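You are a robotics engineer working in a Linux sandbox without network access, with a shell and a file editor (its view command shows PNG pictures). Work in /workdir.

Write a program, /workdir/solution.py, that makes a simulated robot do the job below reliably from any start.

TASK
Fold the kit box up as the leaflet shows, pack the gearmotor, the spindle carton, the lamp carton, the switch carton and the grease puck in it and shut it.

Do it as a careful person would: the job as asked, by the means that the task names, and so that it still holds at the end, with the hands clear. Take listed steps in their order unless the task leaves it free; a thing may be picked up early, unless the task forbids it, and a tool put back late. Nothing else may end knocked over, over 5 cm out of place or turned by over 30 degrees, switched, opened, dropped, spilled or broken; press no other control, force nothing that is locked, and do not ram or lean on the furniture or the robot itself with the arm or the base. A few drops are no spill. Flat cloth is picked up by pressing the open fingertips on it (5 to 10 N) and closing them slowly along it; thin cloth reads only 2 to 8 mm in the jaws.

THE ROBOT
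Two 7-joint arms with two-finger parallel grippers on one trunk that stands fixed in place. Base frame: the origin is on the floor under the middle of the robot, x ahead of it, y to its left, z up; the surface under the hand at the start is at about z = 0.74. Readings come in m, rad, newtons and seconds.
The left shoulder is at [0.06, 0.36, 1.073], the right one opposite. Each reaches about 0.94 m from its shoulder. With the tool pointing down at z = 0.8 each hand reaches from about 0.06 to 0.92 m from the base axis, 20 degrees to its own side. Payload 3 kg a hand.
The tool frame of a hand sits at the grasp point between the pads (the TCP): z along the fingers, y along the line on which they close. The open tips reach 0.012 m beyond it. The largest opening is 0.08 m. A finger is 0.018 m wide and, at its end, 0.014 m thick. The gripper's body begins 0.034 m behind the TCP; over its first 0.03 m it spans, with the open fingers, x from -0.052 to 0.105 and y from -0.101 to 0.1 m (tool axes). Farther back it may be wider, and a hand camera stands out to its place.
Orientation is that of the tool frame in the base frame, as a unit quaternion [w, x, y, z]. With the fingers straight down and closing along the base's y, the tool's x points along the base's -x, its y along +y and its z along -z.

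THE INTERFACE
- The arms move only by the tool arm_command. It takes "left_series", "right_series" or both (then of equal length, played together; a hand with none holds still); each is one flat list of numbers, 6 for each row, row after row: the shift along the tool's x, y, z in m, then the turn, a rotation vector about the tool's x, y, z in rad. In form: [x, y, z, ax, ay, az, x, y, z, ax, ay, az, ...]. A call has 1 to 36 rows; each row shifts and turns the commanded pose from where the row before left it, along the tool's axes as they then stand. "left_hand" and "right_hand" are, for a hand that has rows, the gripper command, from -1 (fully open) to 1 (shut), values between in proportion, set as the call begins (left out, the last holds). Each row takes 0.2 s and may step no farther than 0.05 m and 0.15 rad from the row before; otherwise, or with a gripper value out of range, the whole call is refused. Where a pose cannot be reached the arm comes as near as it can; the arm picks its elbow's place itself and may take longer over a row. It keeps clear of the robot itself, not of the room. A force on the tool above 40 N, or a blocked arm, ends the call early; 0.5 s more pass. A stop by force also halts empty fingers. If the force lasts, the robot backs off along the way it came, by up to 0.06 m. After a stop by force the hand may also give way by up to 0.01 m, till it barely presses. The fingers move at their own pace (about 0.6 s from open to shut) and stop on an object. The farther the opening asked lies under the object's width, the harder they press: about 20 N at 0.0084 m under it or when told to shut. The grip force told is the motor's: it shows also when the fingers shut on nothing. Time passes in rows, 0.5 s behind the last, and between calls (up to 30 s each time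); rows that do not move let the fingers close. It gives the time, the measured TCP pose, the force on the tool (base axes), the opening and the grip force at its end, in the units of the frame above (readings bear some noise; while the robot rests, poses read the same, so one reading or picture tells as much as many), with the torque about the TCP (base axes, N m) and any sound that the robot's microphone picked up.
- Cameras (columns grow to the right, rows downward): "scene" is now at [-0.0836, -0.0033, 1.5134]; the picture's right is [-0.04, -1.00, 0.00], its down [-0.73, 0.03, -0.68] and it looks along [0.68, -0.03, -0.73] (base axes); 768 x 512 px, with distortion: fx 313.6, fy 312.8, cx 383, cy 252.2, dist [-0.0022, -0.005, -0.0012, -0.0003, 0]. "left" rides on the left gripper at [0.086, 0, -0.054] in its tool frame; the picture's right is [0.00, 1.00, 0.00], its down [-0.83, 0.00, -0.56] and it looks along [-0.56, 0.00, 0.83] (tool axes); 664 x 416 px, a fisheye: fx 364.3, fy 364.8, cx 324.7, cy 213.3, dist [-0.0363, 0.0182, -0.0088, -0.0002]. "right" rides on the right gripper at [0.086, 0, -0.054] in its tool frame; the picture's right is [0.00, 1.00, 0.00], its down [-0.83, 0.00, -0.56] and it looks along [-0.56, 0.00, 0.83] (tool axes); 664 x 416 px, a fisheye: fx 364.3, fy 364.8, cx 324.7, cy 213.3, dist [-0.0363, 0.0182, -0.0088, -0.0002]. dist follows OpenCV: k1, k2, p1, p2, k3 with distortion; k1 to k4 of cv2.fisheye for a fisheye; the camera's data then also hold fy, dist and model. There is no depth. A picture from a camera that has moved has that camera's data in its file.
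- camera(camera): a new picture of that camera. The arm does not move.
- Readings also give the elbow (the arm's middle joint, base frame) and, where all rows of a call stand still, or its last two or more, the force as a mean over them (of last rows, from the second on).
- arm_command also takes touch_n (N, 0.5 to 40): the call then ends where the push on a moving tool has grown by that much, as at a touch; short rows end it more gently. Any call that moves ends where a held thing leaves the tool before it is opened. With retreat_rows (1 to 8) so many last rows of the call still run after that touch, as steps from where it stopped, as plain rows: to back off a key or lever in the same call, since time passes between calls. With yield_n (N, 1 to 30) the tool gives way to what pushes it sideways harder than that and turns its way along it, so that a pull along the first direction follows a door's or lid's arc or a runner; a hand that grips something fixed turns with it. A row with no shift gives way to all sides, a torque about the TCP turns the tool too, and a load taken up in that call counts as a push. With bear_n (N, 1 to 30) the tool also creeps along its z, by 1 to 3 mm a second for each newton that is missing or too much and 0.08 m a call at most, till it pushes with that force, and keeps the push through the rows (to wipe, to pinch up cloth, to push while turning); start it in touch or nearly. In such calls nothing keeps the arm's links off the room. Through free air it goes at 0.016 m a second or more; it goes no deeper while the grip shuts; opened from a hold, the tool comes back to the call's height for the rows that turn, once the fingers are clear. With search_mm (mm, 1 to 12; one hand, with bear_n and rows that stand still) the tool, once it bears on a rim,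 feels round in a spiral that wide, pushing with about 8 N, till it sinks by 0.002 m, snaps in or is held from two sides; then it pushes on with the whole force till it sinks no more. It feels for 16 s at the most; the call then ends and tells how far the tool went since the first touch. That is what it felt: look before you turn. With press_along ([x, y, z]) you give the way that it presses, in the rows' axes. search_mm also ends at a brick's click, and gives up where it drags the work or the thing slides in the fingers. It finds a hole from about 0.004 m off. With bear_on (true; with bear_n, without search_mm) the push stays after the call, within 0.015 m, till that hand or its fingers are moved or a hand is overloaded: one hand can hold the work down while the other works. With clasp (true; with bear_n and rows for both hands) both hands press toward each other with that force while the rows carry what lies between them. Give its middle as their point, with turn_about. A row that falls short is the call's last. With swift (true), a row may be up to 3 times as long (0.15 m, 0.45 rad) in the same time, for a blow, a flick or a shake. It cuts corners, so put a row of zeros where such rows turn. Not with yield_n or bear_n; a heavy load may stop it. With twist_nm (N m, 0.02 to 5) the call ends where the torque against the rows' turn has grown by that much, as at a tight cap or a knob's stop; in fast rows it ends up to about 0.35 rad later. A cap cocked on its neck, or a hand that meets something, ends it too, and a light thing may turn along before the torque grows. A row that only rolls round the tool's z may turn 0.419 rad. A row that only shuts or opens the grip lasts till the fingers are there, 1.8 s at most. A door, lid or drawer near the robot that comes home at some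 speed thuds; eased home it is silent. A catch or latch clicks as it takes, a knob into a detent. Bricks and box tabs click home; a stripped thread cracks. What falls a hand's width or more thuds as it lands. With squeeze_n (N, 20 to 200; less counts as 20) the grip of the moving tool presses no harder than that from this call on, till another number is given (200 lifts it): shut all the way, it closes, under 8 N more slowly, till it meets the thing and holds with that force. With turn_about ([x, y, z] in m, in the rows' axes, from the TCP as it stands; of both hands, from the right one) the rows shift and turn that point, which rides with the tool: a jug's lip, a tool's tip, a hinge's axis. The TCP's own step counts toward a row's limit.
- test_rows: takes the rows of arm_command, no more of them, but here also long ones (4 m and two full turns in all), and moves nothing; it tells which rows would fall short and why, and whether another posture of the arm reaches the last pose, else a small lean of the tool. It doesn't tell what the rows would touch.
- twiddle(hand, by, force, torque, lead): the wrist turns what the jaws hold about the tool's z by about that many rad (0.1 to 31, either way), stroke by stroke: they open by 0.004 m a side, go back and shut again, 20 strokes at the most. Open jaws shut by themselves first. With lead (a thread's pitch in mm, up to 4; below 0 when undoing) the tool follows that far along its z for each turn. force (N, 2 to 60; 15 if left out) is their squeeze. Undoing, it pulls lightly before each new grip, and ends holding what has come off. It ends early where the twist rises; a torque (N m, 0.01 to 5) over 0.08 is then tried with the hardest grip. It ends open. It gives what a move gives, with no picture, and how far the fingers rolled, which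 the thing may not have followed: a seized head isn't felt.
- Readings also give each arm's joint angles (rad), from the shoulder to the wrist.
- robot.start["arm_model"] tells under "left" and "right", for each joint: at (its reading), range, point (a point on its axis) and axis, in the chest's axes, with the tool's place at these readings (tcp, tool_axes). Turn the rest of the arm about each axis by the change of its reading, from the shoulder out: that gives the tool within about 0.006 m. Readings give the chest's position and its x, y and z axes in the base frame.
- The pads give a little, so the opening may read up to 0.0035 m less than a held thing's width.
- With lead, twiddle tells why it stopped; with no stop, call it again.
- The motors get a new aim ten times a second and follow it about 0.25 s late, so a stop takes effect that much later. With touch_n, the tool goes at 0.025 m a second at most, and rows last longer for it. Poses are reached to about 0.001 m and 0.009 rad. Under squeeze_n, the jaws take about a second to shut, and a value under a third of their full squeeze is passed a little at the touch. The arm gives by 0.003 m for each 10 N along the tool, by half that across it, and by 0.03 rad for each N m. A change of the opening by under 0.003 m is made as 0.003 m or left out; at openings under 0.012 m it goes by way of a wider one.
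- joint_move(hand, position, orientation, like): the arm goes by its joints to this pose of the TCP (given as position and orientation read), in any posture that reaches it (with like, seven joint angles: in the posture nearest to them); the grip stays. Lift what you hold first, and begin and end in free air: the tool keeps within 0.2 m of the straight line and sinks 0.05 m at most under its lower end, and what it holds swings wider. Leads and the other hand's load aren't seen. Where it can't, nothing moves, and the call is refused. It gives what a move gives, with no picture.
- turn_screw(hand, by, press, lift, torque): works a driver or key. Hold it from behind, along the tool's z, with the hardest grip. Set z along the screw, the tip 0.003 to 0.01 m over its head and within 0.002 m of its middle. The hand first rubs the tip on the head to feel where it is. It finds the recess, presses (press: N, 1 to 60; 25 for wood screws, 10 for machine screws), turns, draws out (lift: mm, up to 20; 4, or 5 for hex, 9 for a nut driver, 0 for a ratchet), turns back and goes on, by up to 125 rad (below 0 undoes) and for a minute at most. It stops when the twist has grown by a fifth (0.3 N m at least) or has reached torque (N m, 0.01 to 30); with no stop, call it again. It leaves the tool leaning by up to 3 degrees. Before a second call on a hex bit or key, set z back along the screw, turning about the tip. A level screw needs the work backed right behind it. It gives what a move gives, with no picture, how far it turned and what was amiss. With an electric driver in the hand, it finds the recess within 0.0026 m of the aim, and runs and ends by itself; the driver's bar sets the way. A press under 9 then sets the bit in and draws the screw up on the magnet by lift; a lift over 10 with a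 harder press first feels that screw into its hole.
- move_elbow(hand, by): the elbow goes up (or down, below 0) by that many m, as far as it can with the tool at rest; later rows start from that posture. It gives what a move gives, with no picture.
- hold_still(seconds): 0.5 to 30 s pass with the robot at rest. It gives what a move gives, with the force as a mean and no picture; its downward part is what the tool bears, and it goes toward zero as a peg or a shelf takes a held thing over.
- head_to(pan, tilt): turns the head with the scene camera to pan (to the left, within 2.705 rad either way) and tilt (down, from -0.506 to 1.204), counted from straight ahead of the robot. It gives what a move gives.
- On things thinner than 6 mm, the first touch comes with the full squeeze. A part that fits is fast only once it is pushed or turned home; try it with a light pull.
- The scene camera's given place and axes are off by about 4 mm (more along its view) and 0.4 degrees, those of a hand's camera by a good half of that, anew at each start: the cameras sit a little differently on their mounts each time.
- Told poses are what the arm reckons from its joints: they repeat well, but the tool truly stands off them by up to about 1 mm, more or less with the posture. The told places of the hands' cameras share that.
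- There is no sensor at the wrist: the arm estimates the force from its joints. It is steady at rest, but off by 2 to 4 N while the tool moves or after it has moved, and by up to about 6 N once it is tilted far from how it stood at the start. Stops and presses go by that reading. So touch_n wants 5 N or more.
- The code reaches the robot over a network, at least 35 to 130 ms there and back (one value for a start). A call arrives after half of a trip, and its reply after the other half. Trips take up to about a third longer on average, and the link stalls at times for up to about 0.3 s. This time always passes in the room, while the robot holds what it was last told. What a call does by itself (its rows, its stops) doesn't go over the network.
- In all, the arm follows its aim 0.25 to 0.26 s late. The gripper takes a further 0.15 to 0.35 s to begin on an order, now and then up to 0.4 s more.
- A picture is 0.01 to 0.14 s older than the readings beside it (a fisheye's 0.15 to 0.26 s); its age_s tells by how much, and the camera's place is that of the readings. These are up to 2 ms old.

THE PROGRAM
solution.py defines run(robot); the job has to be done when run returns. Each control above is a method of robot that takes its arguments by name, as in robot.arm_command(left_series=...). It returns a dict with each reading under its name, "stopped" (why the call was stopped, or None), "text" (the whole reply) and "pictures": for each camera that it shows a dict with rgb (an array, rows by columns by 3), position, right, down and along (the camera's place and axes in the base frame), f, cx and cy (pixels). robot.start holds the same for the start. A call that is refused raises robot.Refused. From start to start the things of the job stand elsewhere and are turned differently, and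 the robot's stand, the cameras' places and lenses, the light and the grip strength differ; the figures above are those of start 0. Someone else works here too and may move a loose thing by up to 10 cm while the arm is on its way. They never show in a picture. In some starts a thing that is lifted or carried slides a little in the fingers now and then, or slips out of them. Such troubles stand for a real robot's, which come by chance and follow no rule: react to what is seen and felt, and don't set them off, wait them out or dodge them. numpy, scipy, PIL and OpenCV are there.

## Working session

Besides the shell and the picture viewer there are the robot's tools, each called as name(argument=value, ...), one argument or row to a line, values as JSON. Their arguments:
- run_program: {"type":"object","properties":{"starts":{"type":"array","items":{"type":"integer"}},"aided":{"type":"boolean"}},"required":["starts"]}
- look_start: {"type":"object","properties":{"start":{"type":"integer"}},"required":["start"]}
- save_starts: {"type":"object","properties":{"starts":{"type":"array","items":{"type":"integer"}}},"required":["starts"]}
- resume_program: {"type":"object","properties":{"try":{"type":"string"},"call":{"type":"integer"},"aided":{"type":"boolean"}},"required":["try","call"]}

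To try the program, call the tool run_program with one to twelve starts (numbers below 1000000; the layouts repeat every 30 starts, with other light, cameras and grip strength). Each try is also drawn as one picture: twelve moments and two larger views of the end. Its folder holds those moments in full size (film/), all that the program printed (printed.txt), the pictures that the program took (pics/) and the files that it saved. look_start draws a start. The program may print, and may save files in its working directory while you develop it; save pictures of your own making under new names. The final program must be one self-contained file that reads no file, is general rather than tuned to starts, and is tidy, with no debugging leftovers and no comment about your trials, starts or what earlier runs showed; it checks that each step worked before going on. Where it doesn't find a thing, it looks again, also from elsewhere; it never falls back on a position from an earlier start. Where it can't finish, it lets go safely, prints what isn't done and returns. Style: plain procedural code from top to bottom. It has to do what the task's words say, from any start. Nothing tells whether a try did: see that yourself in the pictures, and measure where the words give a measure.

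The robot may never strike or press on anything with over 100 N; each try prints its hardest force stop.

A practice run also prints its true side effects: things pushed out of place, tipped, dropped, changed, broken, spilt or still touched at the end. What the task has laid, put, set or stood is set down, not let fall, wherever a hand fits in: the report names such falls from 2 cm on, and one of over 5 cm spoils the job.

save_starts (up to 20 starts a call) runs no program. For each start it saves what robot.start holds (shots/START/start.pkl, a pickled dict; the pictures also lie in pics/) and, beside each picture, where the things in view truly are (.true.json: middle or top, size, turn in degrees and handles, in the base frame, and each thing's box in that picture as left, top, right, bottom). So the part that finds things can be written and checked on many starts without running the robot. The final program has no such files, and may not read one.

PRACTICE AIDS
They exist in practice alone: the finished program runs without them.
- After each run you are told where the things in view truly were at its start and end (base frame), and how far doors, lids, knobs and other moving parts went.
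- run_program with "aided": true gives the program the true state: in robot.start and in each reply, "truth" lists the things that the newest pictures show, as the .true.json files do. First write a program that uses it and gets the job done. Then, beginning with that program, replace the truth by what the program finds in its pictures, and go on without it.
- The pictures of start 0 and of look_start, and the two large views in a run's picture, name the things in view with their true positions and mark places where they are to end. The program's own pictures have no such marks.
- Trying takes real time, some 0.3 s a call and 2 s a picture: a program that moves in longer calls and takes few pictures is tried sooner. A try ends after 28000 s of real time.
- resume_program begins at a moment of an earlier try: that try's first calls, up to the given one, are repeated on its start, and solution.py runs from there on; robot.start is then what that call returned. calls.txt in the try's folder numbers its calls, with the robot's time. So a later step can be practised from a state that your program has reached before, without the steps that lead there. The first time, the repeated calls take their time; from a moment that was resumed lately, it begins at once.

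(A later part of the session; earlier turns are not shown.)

```bash
cd /workdir && wc -l src/*.py && cat mk.sh
```

```text
  249 src/1_head.py
  351 src/2_see.py
   52 src/3_parts.py
  213 src/4_carry.py
  305 src/5_fold.py
  162 src/6_run.py
   82 src/dev.py
 1414 total
#!/bin/sh
cat src/[0-9]_*.py src/dev.py "$@" > solution.py
```

```bash
cd /workdir && cat src/1_head.py src/2_see.py
```

```text
"""Fold the kit box as the leaflet shows, pack the five parts in it and shut it.

Lengths are in mm and angles in degrees. A pose is a pair (position, rotation matrix).

The table frame is the robot's base frame with z counted from the table top. Where the box
lies with its lid toward the robot's right, that frame is mirrored and the hands swap names,
so that the steps always have the lid under the LEFT hand and the front wall under the RIGHT.

The box frame has its origin under the middle of the box's base, y toward the lid and, once
the box is squared up, x away from the robot.
"""
import re

import cv2
import numpy as np
from scipy.spatial.transform import Rotation

LEFT, RIGHT = HANDS = ("left", "right")
OUTWARD = {LEFT: 1, RIGHT: -1}
TABLE_TOP = 740.0
SHOULDER = np.array([60.0, 360.0, 333.0])
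UP = np.array([0.0, 0.0, 1.0])
DOWN = np.diag([-1.0, 1.0, -1.0])

OPEN = 80.0
FINGER = 13.5
TIP = np.array([0.0, 0.0, 12.0])
BOARD = 3.0

state = {}


class Unfinished(Exception):
    """A step that could not be brought about."""


# ---------------------------------------------------------------- geometry

def sin(angle):
    return np.sin(np.radians(angle))


def cos(angle):
    return np.cos(np.radians(angle))


def wrap(angle, period=360.0):
    return (angle + period / 2) % period - period / 2


def heading(angle):
    return np.array([cos(angle), sin(angle), 0.0])


def turn(axis, angle):
    return Rotation.from_rotvec(np.radians(angle) * np.asarray(axis, float)).as_matrix()


def tool(yaw, lean_x=0.0, lean_y=0.0):
    """Fingers down, turned by yaw (0: camera toward the robot), the wrist leaning to +x, +y."""
    return turn([0, 1, 0], lean_x) @ turn([1, 0, 0], -lean_y) @ turn(UP, yaw) @ DOWN


def tip_corner(rotation, direction, opening=0.0):
    """The part of the fingertips, in tool axes, that lies farthest along a direction."""
    corners = np.array([[x, y * (opening / 2 + FINGER), TIP[2]] for x in (-9, 9) for y in (-1, 1)])
    reach = corners @ (rotation.T @ direction)
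    return corners[reach > reach.max() - 0.3].mean(0)


def frame_of(place):
    """The frame of something that lies on the table at (x, y, yaw)."""
    return np.array([place[0], place[1], 0.0]), turn(UP, place[2])


def at(point, rotation, part=(0.0, 0.0, 0.0), place=None):
    """The tool pose that brings a part of the tool to a point given in the box frame."""
    origin, axes = frame_of(state["box"] if place is None else place)
    return origin + axes @ (np.asarray(point, float) - rotation @ np.asarray(part)), axes @ rotation


def where(hand, part=(0.0, 0.0, 0.0)):
    """Where a part of the tool is now, in the box frame."""
    origin, axes = frame_of(state["box"])
    position, rotation = measured(hand)
    return axes.T @ (position + rotation @ np.asarray(part) - origin)


def shifted(pose, shift):
    return pose[0] + np.asarray(shift, float), pose[1]


def between(a, b, share):
    spin = Rotation.from_matrix(a[1].T @ b[1]).as_rotvec()
    return a[0] + (b[0] - a[0]) * share, a[1] @ Rotation.from_rotvec(spin * share).as_matrix()


# ---------------------------------------------------------------- moving the arms

def arm(hand):
    """The robot's own name for a hand."""
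    return hand if state["mirror"][1] > 0 else HANDS[1 - HANDS.index(hand)]


def reading(hand, what):
    return state["reply"][f"{arm(hand)}_{what}"]


def measured(hand):
    mirror = state["mirror"]
    w, x, y, z = reading(hand, "orientation")
    position = np.asarray(reading(hand, "position")) * 1000 * mirror - TABLE_TOP * UP
    return position, Rotation.from_quat([x, y, z, w]).as_matrix() * np.outer(mirror, mirror)


def rows_along(start, path):
    rows = []
    for pose in path:
        rows += list(start[1].T @ (pose[0] - start[0]) / 1000 * state["mirror"])
        spin = Rotation.from_matrix(start[1].T @ pose[1]).as_rotvec()
        rows += list(spin * state["mirror"] * state["mirror"][1])
        start = pose
    return [float(value) for value in rows]


def subdivide(ways, step, spin):
    """Paths of equal length for the hands, through their waypoints, in small enough steps."""
    paths = {hand: [] for hand in ways}
    last = state["aim"]
    for i in range(max(len(way) for way in ways.values())):
        goal = {hand: way[min(i, len(way) - 1)] for hand, way in ways.items()}
        need = [max(np.linalg.norm(goal[hand][0] - last[hand][0]) / step,
                    np.degrees(Rotation.from_matrix(last[hand][1].T @ goal[hand][1]).magnitude()) / spin)
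                for hand in ways]
        count = max(1, int(np.ceil(max(need) - 1e-6)))
        for hand in ways:
            paths[hand] += [between(last[hand], goal[hand], (k + 1) / count) for k in range(count)]
        last = goal
    return paths


def move(goals, openings=None, step=40.0, spin=7.5, retries=3, **options):
    """Take the hands through poses, going on after a brief force peak. True if they got there."""
    ways = {hand: way if isinstance(way, list) else [way] for hand, way in goals.items()}
    options.update({f"{arm(hand)}_hand": float(1 - 2 * opening / OPEN)
                    for hand, opening in (openings or {}).items()})
    paths = subdivide(ways, step, spin)
    while any(paths.values()):
        before = dict(state["aim"])
        series = {f"{arm(hand)}_series": rows_along(before[hand], path[:36]) for hand, path in paths.items()}
        reply = state["reply"] = state["robot"].arm_command(**series, **options)
        state["heard"] += reply["text"]
        if reply["stopped"]:
            state["aim"] = {hand: measured(hand) for hand in HANDS}
            if not retries or "touch_n" in options or "left the tool" in reply["stopped"]:
                return False
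            retries -= 1
            row = re.search(r"row (\d+)", reply["stopped"])
            again = max(0, int(row.group(1)) - 3) if row else 0
            ways = {hand: paths[hand][again:] if hand in paths else [before[hand]] for hand in HANDS}
            paths = subdivide(ways, min(step, 10.0), spin)
        elif "out of reach" in reply["text"]:
            state["aim"].update({hand: measured(hand) for hand in paths})
            return False
        else:
            state["aim"].update({hand: path[:36][-1] for hand, path in paths.items()})
            paths = {hand: path[36:] for hand, path in paths.items()}
    return True


def yaw_of(hand, rotation):
    """The tool's yaw, counted within the range that this hand's wrist covers."""
    middle = -60 * OUTWARD[hand]
    return middle + wrap(np.degrees(np.arctan2(-rotation[0, 1], rotation[1, 1])) - middle)


def travel(goals, height, openings=None, **options):
    """Go up to a height, across and straight down to each hand's pose."""
    ways = {}
    for hand, goal in goals.items():
        start, end = [shifted(pose, max(0.0, height - pose[0][2]) * UP) for pose in (state["aim"][hand], goal)]
        position, rotation = between(start, end, 0.5)
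        yaws = yaw_of(hand, start[1]), yaw_of(hand, end[1])
        if abs(yaws[0] - yaws[1]) > 100:
            rotation = tool(np.mean(yaws))
        apart = [0, 60 * OUTWARD[hand] * (len(goals) - 1), 0]
        ways[hand] = [start, (position + apart, rotation), end, goal]
    return move(ways, openings, **options)


def wait(seconds):
    state["reply"] = state["robot"].hold_still(seconds=seconds)


def straighten_arm(hand):
    """Bring an arm whose elbow has wandered back into an upright plane, the tool staying put."""
    position, rotation = state["aim"][hand]
    mirror = state["mirror"]
    x, y, z, w = Rotation.from_matrix(rotation * np.outer(mirror, mirror)).as_quat().tolist()
    for _ in range(4):
        joints = [float(angle) for angle in reading(hand, "joint angles")]
        if abs(joints[2]) < 0.25:
            return
        try:
            state["reply"] = state["robot"].joint_move(
                hand=arm(hand), position=((position + TABLE_TOP * UP) * mirror / 1000).tolist(), orientation=[w, x, y, z],
                like=[joints[0] + joints[2], joints[1], 0.0, joints[3], 0.0, joints[5], joints[6]])
        except state["robot"].Refused:
            return
        if state["reply"]["stopped"]:
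            state["aim"] = {name: measured(name) for name in HANDS}
            return


def rest_at(poses, height):
    travel(poses, height)
    move(poses, {hand: OPEN for hand in poses})
    for hand in poses:
        straighten_arm(hand)


def parked(hand):
    """High and wide, where the arm hides nothing on the table from the head."""
    return np.array([450.0, 420.0 * OUTWARD[hand], 350.0]), tool(-90 * OUTWARD[hand])


def watching(hand, yaw=None):
    """Over its end of the box, with the camera looking along the box."""
    yaw = -90 * OUTWARD[hand] if yaw is None else yaw
    return at([0, 85 + 255 * OUTWARD[hand], 235], tool(yaw), place=state["station"])


def begin(robot):
    state.clear()
    state.update(robot=robot, reply=robot.start, mirror=np.ones(3), heard="", angles={}, items={},
                 mounts={name: np.zeros(6) for name in HANDS + ("scene",)})
    state["aim"] = {hand: measured(hand) for hand in HANDS}


def take_picture(camera):
    """A picture with its camera's place in the table frame and its axes as columns."""
    name = arm(camera) if camera in HANDS else camera
    picture = dict(state["robot"].camera(camera=name)["pictures"][name], camera=camera)
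    picture["origin"] = np.asarray(picture["position"]) * 1000 * state["mirror"] - TABLE_TOP * UP
    picture["axes"] = (np.array([picture["right"], picture["down"], picture["along"]]) * state["mirror"]).T
    picture["hands"] = {hand: (*measured(hand), reading(hand, "width") * 1000) for hand in HANDS}
    return picture


# ---------------------------------------------------------------- cameras and the plan of the table

CELL = 3.0
PLAN_X, PLAN_Y = np.arange(180, 1260, CELL), np.arange(-930, 930, CELL)
PLAN = np.stack(np.meshgrid(PLAN_X, PLAN_Y, [0.0], indexing="ij"), -1)[:, :, 0]


def project(picture, points, mount=None):
    """Pixels of points in the table frame. The mount is the camera's error of place and axes."""
    mount = state["mounts"][picture["camera"]] if mount is None else mount
    local = ((points - picture["origin"]) @ picture["axes"] + mount[:3]) @ turn(mount[3:], 1.0)
    x, y, z = np.moveaxis(local, -1, 0)
    k = picture["dist"]
    if picture["model"] == "fisheye":
        radius = np.hypot(x, y) + 1e-9
        angle = np.arctan2(radius, z)
        a2 = np.minimum(angle, 1.2) ** 2
        gain = angle * (1 + a2 * (k[0] + a2 * (k[1] + a2 * (k[2] + a2 * k[3])))) / radius
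        u, v = x * gain, y * gain
    else:
        x, y = x / np.maximum(z, 1.0), y / np.maximum(z, 1.0)
        r2 = np.minimum(x * x + y * y, 4.0)
        gain = 1 + r2 * (k[0] + r2 * (k[1] + r2 * k[4]))
        u = x * gain + 2 * k[2] * x * y + k[3] * (r2 + 2 * x * x)
        v = y * gain + 2 * k[3] * x * y + k[2] * (r2 + 2 * y * y)
    return np.stack([u * picture["f"] + picture["cx"], v * picture["fy"] + picture["cy"]], -1)


def sample(image, pixels):
    pixels = pixels.astype(np.float32)
    return cv2.remap(image.astype(np.float32), pixels[..., 0], pixels[..., 1], cv2.INTER_LINEAR)


def in_picture(picture, pixels, margin=4):
    rows, columns = picture["rgb"].shape[:2]
    return ((pixels > margin) & (pixels < np.array([columns, rows]) - 1 - margin)).all(-1)


def cast(picture, points):
    """The spots of the table top that these points hide from a camera."""
    origin = picture["origin"]
    return origin + (points - origin) * origin[2] / np.maximum(origin[2] - points[..., 2:], 5.0)


def cells(points):
    """Column and row in the plan."""
    return (points[..., 1::-1] - [PLAN_Y[0], PLAN_X[0]]) / CELL


def drawn(polygons):
    """The cells of the plan that lie in any of the polygons."""
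    mask = np.zeros(PLAN.shape[:2], np.uint8)
    for polygon in polygons:
        cv2.fillPoly(mask, [np.round(np.clip(cells(polygon), -3000, 3000) * 8).astype(np.int32)], 1, shift=3)
    return mask > 0


def value_at(plan, points):
    column, row = np.moveaxis(np.round(cells(points)).astype(int), -1, 0)
    return plan[np.clip(row, 0, plan.shape[0] - 1), np.clip(column, 0, plan.shape[1] - 1)]


def distance_to(mask):
    return cv2.distanceTransform((~mask).astype(np.uint8), cv2.DIST_L2, 5) * CELL


def block(xs, ys, zs):
    return np.array([[x, y, z] for x in xs for y in ys for z in zs], float)


def hull(points):
    return cv2.convexHull(points[:, :2].astype(np.float32))[:, 0].astype(float)


def lay_out(picture):
    """Add to a picture its view of the plan and the cells that it sees past the hands."""
    pixels = project(picture, PLAN)
    picture["plan"] = sample(picture["rgb"], pixels)
    picture["grey"] = cv2.GaussianBlur(picture["rgb"].astype(np.float32).mean(2), (0, 0), 0.6)
    blue = np.log(cv2.GaussianBlur(picture["rgb"][..., 2].astype(np.float32), (0, 0), 0.6) + 10)
    picture["edges"] = cv2.GaussianBlur(cv2.morphologyEx(blue, cv2.MORPH_GRADIENT, np.ones((3, 3))).clip(0, 0.5), (0, 0), 1.2)
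    hidden = []
    for hand, (position, rotation, opening) in picture["hands"].items():
        parts = [block((-14, 14), (side * (opening / 2 - 3), side * (opening / 2 + 30)), (-36, 15)) for side in (-1, 1)]
        if picture["camera"] == "scene":
            parts += [block((-55, 55), (-105, 105), (-210, -30)), block((0, 115), (-25, 25), (-100, -40))]
        hidden += [hull(cast(picture, part @ rotation.T + position)) for part in parts]
    picture["seen"] = in_picture(picture, pixels) & ~drawn(hidden)
    return picture


def find_table(picture):
    """The table's near edge and its two ends, as the first steps in shade from its middle."""
    shade = np.log(picture["plan"] + 8)
    rise = np.median((shade[4:] - shade[:-4]).mean(2)[:, abs(PLAN_Y) < 550], axis=1)
    near = PLAN_X[2:-2][np.argmax(rise * (PLAN_X[2:-2] < 600))]
    rows = (PLAN_X > near + 40) & (PLAN_X < near + 450)
    change = abs(np.median((shade[:, 6:] - shade[:, :-6])[rows], axis=0)).max(1)
    ends = []
    for side in (-1, 1):
        outward = [i for i in np.argsort(side * PLAN_Y[3:-3]) if side * PLAN_Y[3 + i] > 500]
        ends.append(PLAN_Y[3 + outward[np.argmax(change[outward] > 0.09)]])
    state["edge"] = near
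    state["table"] = (PLAN[..., 0] > near) & (PLAN[..., 0] < near + 600) & (PLAN[..., 1] > ends[0]) & (PLAN[..., 1] < ends[1])


def table_colour(picture):
    colours = picture["plan"][picture["seen"] & state["table"]]
    level = colours.mean(1)
    return np.median(colours[level <= 1.3 * np.percentile(level, 25)], axis=0)


def card_evidence(picture):
    """For each cell from -1 (bare table) to 1 (as light as card); 0 where nothing can be told."""
    lighter = np.log((picture["plan"].mean(2) + 1) / table_colour(picture).mean())
    return np.clip((lighter - 0.4) / 0.25, -1, 1) * picture["seen"]


# ---------------------------------------------------------------- the card: its model and where it is

def across(outline):
    return [(-x, y) for x, y in outline][::-1]


def both_halves(outline):
    return outline + across(outline)


SIDE = [(96.5, -98), (144.5, -98), (144.5, 98), (96.5, 98)]
FRONT_EAR = [(98, -158.5), (132, -158.5), (142.5, -139), (142.5, -98), (98, -98)]
BACK_EAR = [(98, 98), (143, 98), (143, 134), (132, 152.5), (98, 152.5)]
WING = [(92, 154), (105, 161), (116, 171.5), (124, 184), (132, 201), (132, 321), (92, 336)]
INNER_WALL = [(38, -202.5), (39, -205), (69, -205), (70, -202.5), (91, -202.5), (93.3, -156.5)]

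# name: the panel it hangs on, a point of that hinge, the heading away from the hinge, flat outline
PANELS = {
    "base": (None, (0, 0), 0, both_halves([(96.5, -101.5), (96.5, 101.5)])),
    "far side": ("base", (96.5, 0), 0, SIDE),
    "near side": ("base", (-96.5, 0), 180, across(SIDE)),
    "far front ear": ("far side", (0, -98.2), -90, FRONT_EAR),
    "near front ear": ("near side", (0, -98.2), -90, across(FRONT_EAR)),
    "far back ear": ("far side", (0, 98.2), 90, BACK_EAR),
    "near back ear": ("near side", (0, 98.2), 90, across(BACK_EAR)),
    "front wall": ("base", (0, -101.5), -90, both_halves([(96.5, -149.6), (96.5, -101.5)])),
    "wall top": ("front wall", (0, -149.6), -90, both_halves([(93, -156.5), (93, -149.6)])),
    "inner wall": ("wall top", (0, -156.5), -90, both_halves(INNER_WALL)),
    "back wall": ("base", (0, 101.5), 90, both_halves([(96.5, 101.5), (96.5, 149.5)])),
    "lid": ("back wall", (0, 149.5), 90, both_halves([(92, 149.5), (92, 342.5)])),
    "far wing": ("lid", (92, 0), 0, WING),
    "near wing": ("lid", (-92, 0), 180, across(WING)),
    "flap": ("lid", (0, 342.5), 90, both_halves([(88, 342.5), (76, 382.5)])),
}
HINGES = list(PANELS)[1:]


def rim_of(outline):
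    """Points round a panel, each with a step along the rim, one outward and one to its face."""
    corners = np.c_[outline, np.full(len(outline), BOARD / 2)]
    rim = []
    for a, b in zip(corners, np.roll(corners, -1, 0)):
        length = np.linalg.norm(b - a)
        along = (b - a) / length
        for share in np.linspace(0, 1, int(length / 7) + 2)[1:-1]:
            rim.append(a + (b - a) * share + np.array([0 * UP, along, np.cross(along, UP), BOARD / 2 * UP]))
    return np.reshape(rim, (-1, 4, 3))


RIMS = {name: rim_of(panel[3]) for name, panel in PANELS.items()}


def panel_frames(place, angles):
    frames = {"base": frame_of(place)}
    for name in HINGES:
        parent, point, direction, _ = PANELS[name]
        origin, axes = frames[parent]
        pivot = np.array([*point, BOARD / 2])
        bend = turn(heading(direction - 90), angles.get(name, 0.0))
        frames[name] = origin + axes @ (pivot - bend @ pivot), axes @ bend
    return frames


def outlines(place, angles):
    return [np.c_[PANELS[name][3], np.full(len(PANELS[name][3]), BOARD / 2)] @ axes.T + origin
            for name, (origin, axes) in panel_frames(place, angles).items()]


def rims(place, angles):
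    return np.concatenate([RIMS[name] @ axes.T + origin for name, (origin, axes) in panel_frames(place, angles).items()])


def search_box(picture, yaws):
    """The place of the card, in its present shape, from anywhere on the table."""
    evidence = card_evidence(picture)[::2, ::2].astype(np.float32)
    middle = PLAN[PLAN.shape[0] // 4 * 2, PLAN.shape[1] // 4 * 2]
    best = (-np.inf, None)
    for yaw in yaws:
        shape = drawn([cast(picture, outline) for outline in outlines((*middle[:2], yaw), state["angles"])])
        pattern = (shape * 2.0 - (distance_to(shape) < 20))[::2, ::2].astype(np.float32)
        score = cv2.filter2D(evidence, -1, pattern, anchor=(PLAN.shape[1] // 4, PLAN.shape[0] // 4),
                             borderType=cv2.BORDER_CONSTANT) * state["table"][::2, ::2]
        if score.max() > best[0]:
            row, column = np.unravel_index(score.argmax(), score.shape)
            best = score.max(), np.array([PLAN_X[2 * row], PLAN_Y[2 * column], yaw], float)
    return best[1]


def find_edges(picture, place, angles, reach):
    """Match the card's outline with steps from light to dark, up to reach mm from it.

    Gives the numbers of the rim points that should show, which of them did, the picture's
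    direction out of the card at each, and where along that direction its middle plane was seen.
    """
    rim = rims(place, angles)
    spots = cast(picture, rim[:, :2])
    sideways = np.cross(spots[:, 1] - spots[:, 0], UP)
    sideways /= np.linalg.norm(sideways, axis=1, keepdims=True) + 1e-9
    covered = drawn([cast(picture, outline) for outline in outlines(place, angles)]).astype(int)
    side = value_at(covered, spots[:, 0] - 5 * sideways) - value_at(covered, spots[:, 0] + 5 * sideways)
    sideways *= side[:, None]
    free = np.all([value_at(picture["seen"] & ~covered.astype(bool), spots[:, 0] + d * sideways) for d in (5, 10)], axis=0)
    numbers = np.flatnonzero((side != 0) & free & value_at(state["bare"], spots[:, 0]))
    if len(numbers) < 5:
        return numbers, np.zeros(len(numbers), bool), np.zeros((len(numbers), 2)), np.zeros(len(numbers))
    rim, pixels = rim[numbers], project(picture, rim[numbers])
    normal = (pixels[:, 1] - pixels[:, 0]) @ [[0, 1], [-1, 0]]
    normal /= np.linalg.norm(normal, axis=1, keepdims=True) + 1e-9
    scale = ((project(picture, (spots[:, 0] + sideways)[numbers]) - pixels[:, 0]) * normal).sum(1)
    normal *= np.sign(scale)[:, None]
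    cut_hidden = ((rim[:, 2] - rim[:, 0]) * (picture["origin"] - rim[:, 0])).sum(1) < 0
    bulge = abs(((pixels[:, 3] - pixels[:, 0]) * normal).sum(1)) * cut_hidden
    steps = np.arange(-30, 30.1, 0.5)
    profile = sample(picture["grey"], pixels[:, :1] + (steps + bulge[:, None])[..., None] * normal[:, None])
    contrast = np.log((np.roll(profile, 3, 1) + 10) / (np.roll(profile, -3, 1) + 10))
    contrast[abs(steps) > np.clip(reach * abs(scale), 1.5, 24)[:, None]] = 0
    peak = contrast.argmax(1)
    fall = np.maximum(np.roll(profile, 1, 1) - np.roll(profile, -1, 1), 0) ** 2
    fall *= abs(np.arange(len(steps)) - peak[:, None]) <= 5
    offset = (fall * steps).sum(1) / (fall.sum(1) + 1e-6)
    return numbers, contrast.max(1) > 0.2, normal, (pixels[:, 0] * normal).sum(1) + offset


def fit_box(pictures, reaches=(12, 6, 3), calibrate=False):
    """Fit the box's place, and perhaps the cameras' mounts, to the outline in the pictures.

    Gives the share of the expected outline that was found where the fit puts it.
    """
    cameras = sorted({picture["camera"] for picture in pictures}) if calibrate else []
    values = np.r_[state["box"], np.zeros(len(pictures)), np.ravel([state["mounts"][camera] for camera in cameras])]
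    spread = np.r_[30, 30, 10, np.full(len(pictures), 0.5),
                   np.ravel([np.array([2.2, 2.2, 2.2, 0.22, 0.22, 0.22]) * (2 if c == "scene" else 1) for c in cameras])]
    expected = values.copy()

    def unpack(values):
        place, glare, mounts = np.split(values, [3, 3 + len(pictures)])
        return place, glare, {**state["mounts"], **dict(zip(cameras, mounts.reshape(-1, 6)))}

    def misses(values, edges):
        place, glare, mounts = unpack(values)
        points = rims(place, state["angles"])[:, 0]
        return np.concatenate([
            (project(picture, points[numbers], mounts[picture["camera"]]) * normal).sum(1) + wider - seen
            for picture, wider, (numbers, _, normal, seen) in zip(pictures, glare, edges)])

    for reach in reaches:
        edges = [find_edges(picture, state["box"], state["angles"], reach) for picture in pictures]
        found = np.concatenate([edge[1] for edge in edges])
        for _ in range(3):
            miss = misses(values, edges)
            slopes = np.array([(misses(values + 0.01 * unit, edges) - miss) / 0.01 for unit in np.eye(len(values))])
            weight = 0.5 * found / (1 + (miss / (reach / 4)) ** 2) ** 2
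            values = values - np.linalg.solve((slopes * weight) @ slopes.T + np.diag(spread ** -2.0),
                                              (slopes * weight) @ miss + (values - expected) / spread ** 2)
        state["box"], _, state["mounts"] = unpack(values)
    return (found & (abs(misses(values, edges)) < 1.5)).sum() / max(len(found), 40)


# The creases of the front panels bend together: in one way when lifted, in another when rolled over.
TOGETHER = {"front wall": {"front wall": 1.0, "wall top": 0.62, "inner wall": 0.15},
            "inner wall": {"front wall": 1.0, "wall top": 1.0, "inner wall": 1.0}}


def bent(name, angle):
    return {**state["angles"], **{hinge: share * angle for hinge, share in TOGETHER.get(name, {name: 1.0}).items()}}


def hangs_on(name, hinges):
    return name in hinges or name is not None and hangs_on(PANELS[name][0], hinges)


def fit_hinge(pictures, name, angles, others=({},)):
    """Of these angles, take the one that lays the rims of the panels that it moves on edges in the pictures."""
    moving = [panel for panel in HINGES if hangs_on(panel, TOGETHER.get(name, [name, *others[0]]))]
    shapes = [{**bent(name, angle), **other} for angle in angles for other in others]
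    points = np.array([np.concatenate([RIMS[panel][:, 0] @ axes.T + origin for panel, (origin, axes)
                                       in panel_frames(state["box"], shape).items() if panel in moving])
                       for shape in shapes])
    score = sum(((sample(picture["edges"], project(picture, points)) - 0.15)
                 * value_at(picture["seen"], cast(picture, points))).sum(1) for picture in pictures)
    state["angles"] = shapes[np.argmax(score)]


def measure_box(pictures, expected):
    """Find the box's place and the angles of some hinges, given what these should be.

    Where the outline fits badly, it starts again from the shape before, then from anywhere on
    the table. Gives the share of the outline that fits.
    """
    place, before, results = state["box"], state["angles"], []
    for name, angle in expected.items():
        state["angles"] = bent(name, angle)
    after = state["angles"]
    for shape, anywhere in ((after, False), (before, False), (after, True), (before, True)):
        state["box"], state["angles"] = place, shape
        if anywhere:
            state["box"] = search_box(pictures[0], place[2] + np.arange(-75, 76, 3))
        fit_box(pictures, (20, 10, 5))
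        for name, angle in expected.items():
            if name == "lid":
                fit_hinge(pictures, name, np.arange(-9, 100, 3), [{"back wall": wall} for wall in range(0, 91, 4)])
            else:
                fit_hinge(pictures, name, np.arange(-30, angle + 35, 1.5))
        fit_box(pictures, (6, 3))
        for name in expected:
            fit_hinge(pictures, name, state["angles"][name] + np.arange(-6, 6.1, 0.5))
        results.append((fit_box(pictures, [3]), state["box"], state["angles"]))
        if results[-1][0] > 0.62:
            break
    quality, state["box"], state["angles"] = max(results, key=lambda result: result[0])
    return quality


def box_cover(picture):
    """The cells that the card hides from a camera."""
    return drawn([cast(picture, outline) for outline in outlines(state["box"], state["angles"])])


def find_fixtures(picture):
    """The cells under big light things other than the card, such as the leaflet, back from their foot."""
    light = (card_evidence(picture) > 0) & state["table"] & (distance_to(box_cover(picture)) > 8)
    light = cv2.morphologyEx(light.astype(np.uint8), cv2.MORPH_OPEN, np.ones((5, 5)))
    count, labels, stats, _ = cv2.connectedComponentsWithStats(light)
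    shapes = []
    for label in 1 + np.flatnonzero(stats[1:, cv2.CC_STAT_AREA] * CELL ** 2 > 15000):
        corners = cv2.approxPolyDP(hull(PLAN[labels == label]).astype(np.float32), 6, True)[:, 0]
        sides = np.roll(corners, -1, 0) - corners
        foot = np.argmin(sides[:, 1] + abs(sides[:, 0]))
        back = 400 * np.array([-sides[foot, 1], sides[foot, 0]]) / np.linalg.norm(sides[foot])
        shapes.append(corners[foot] + np.array([0 * back, sides[foot], sides[foot] + back, back]))
    state["fixtures"] = drawn(shapes)
    state["bare"] = state["table"] & (PLAN[..., 0] < PLAN[state["fixtures"]][:, 0].min(initial=np.inf) - 5)
```

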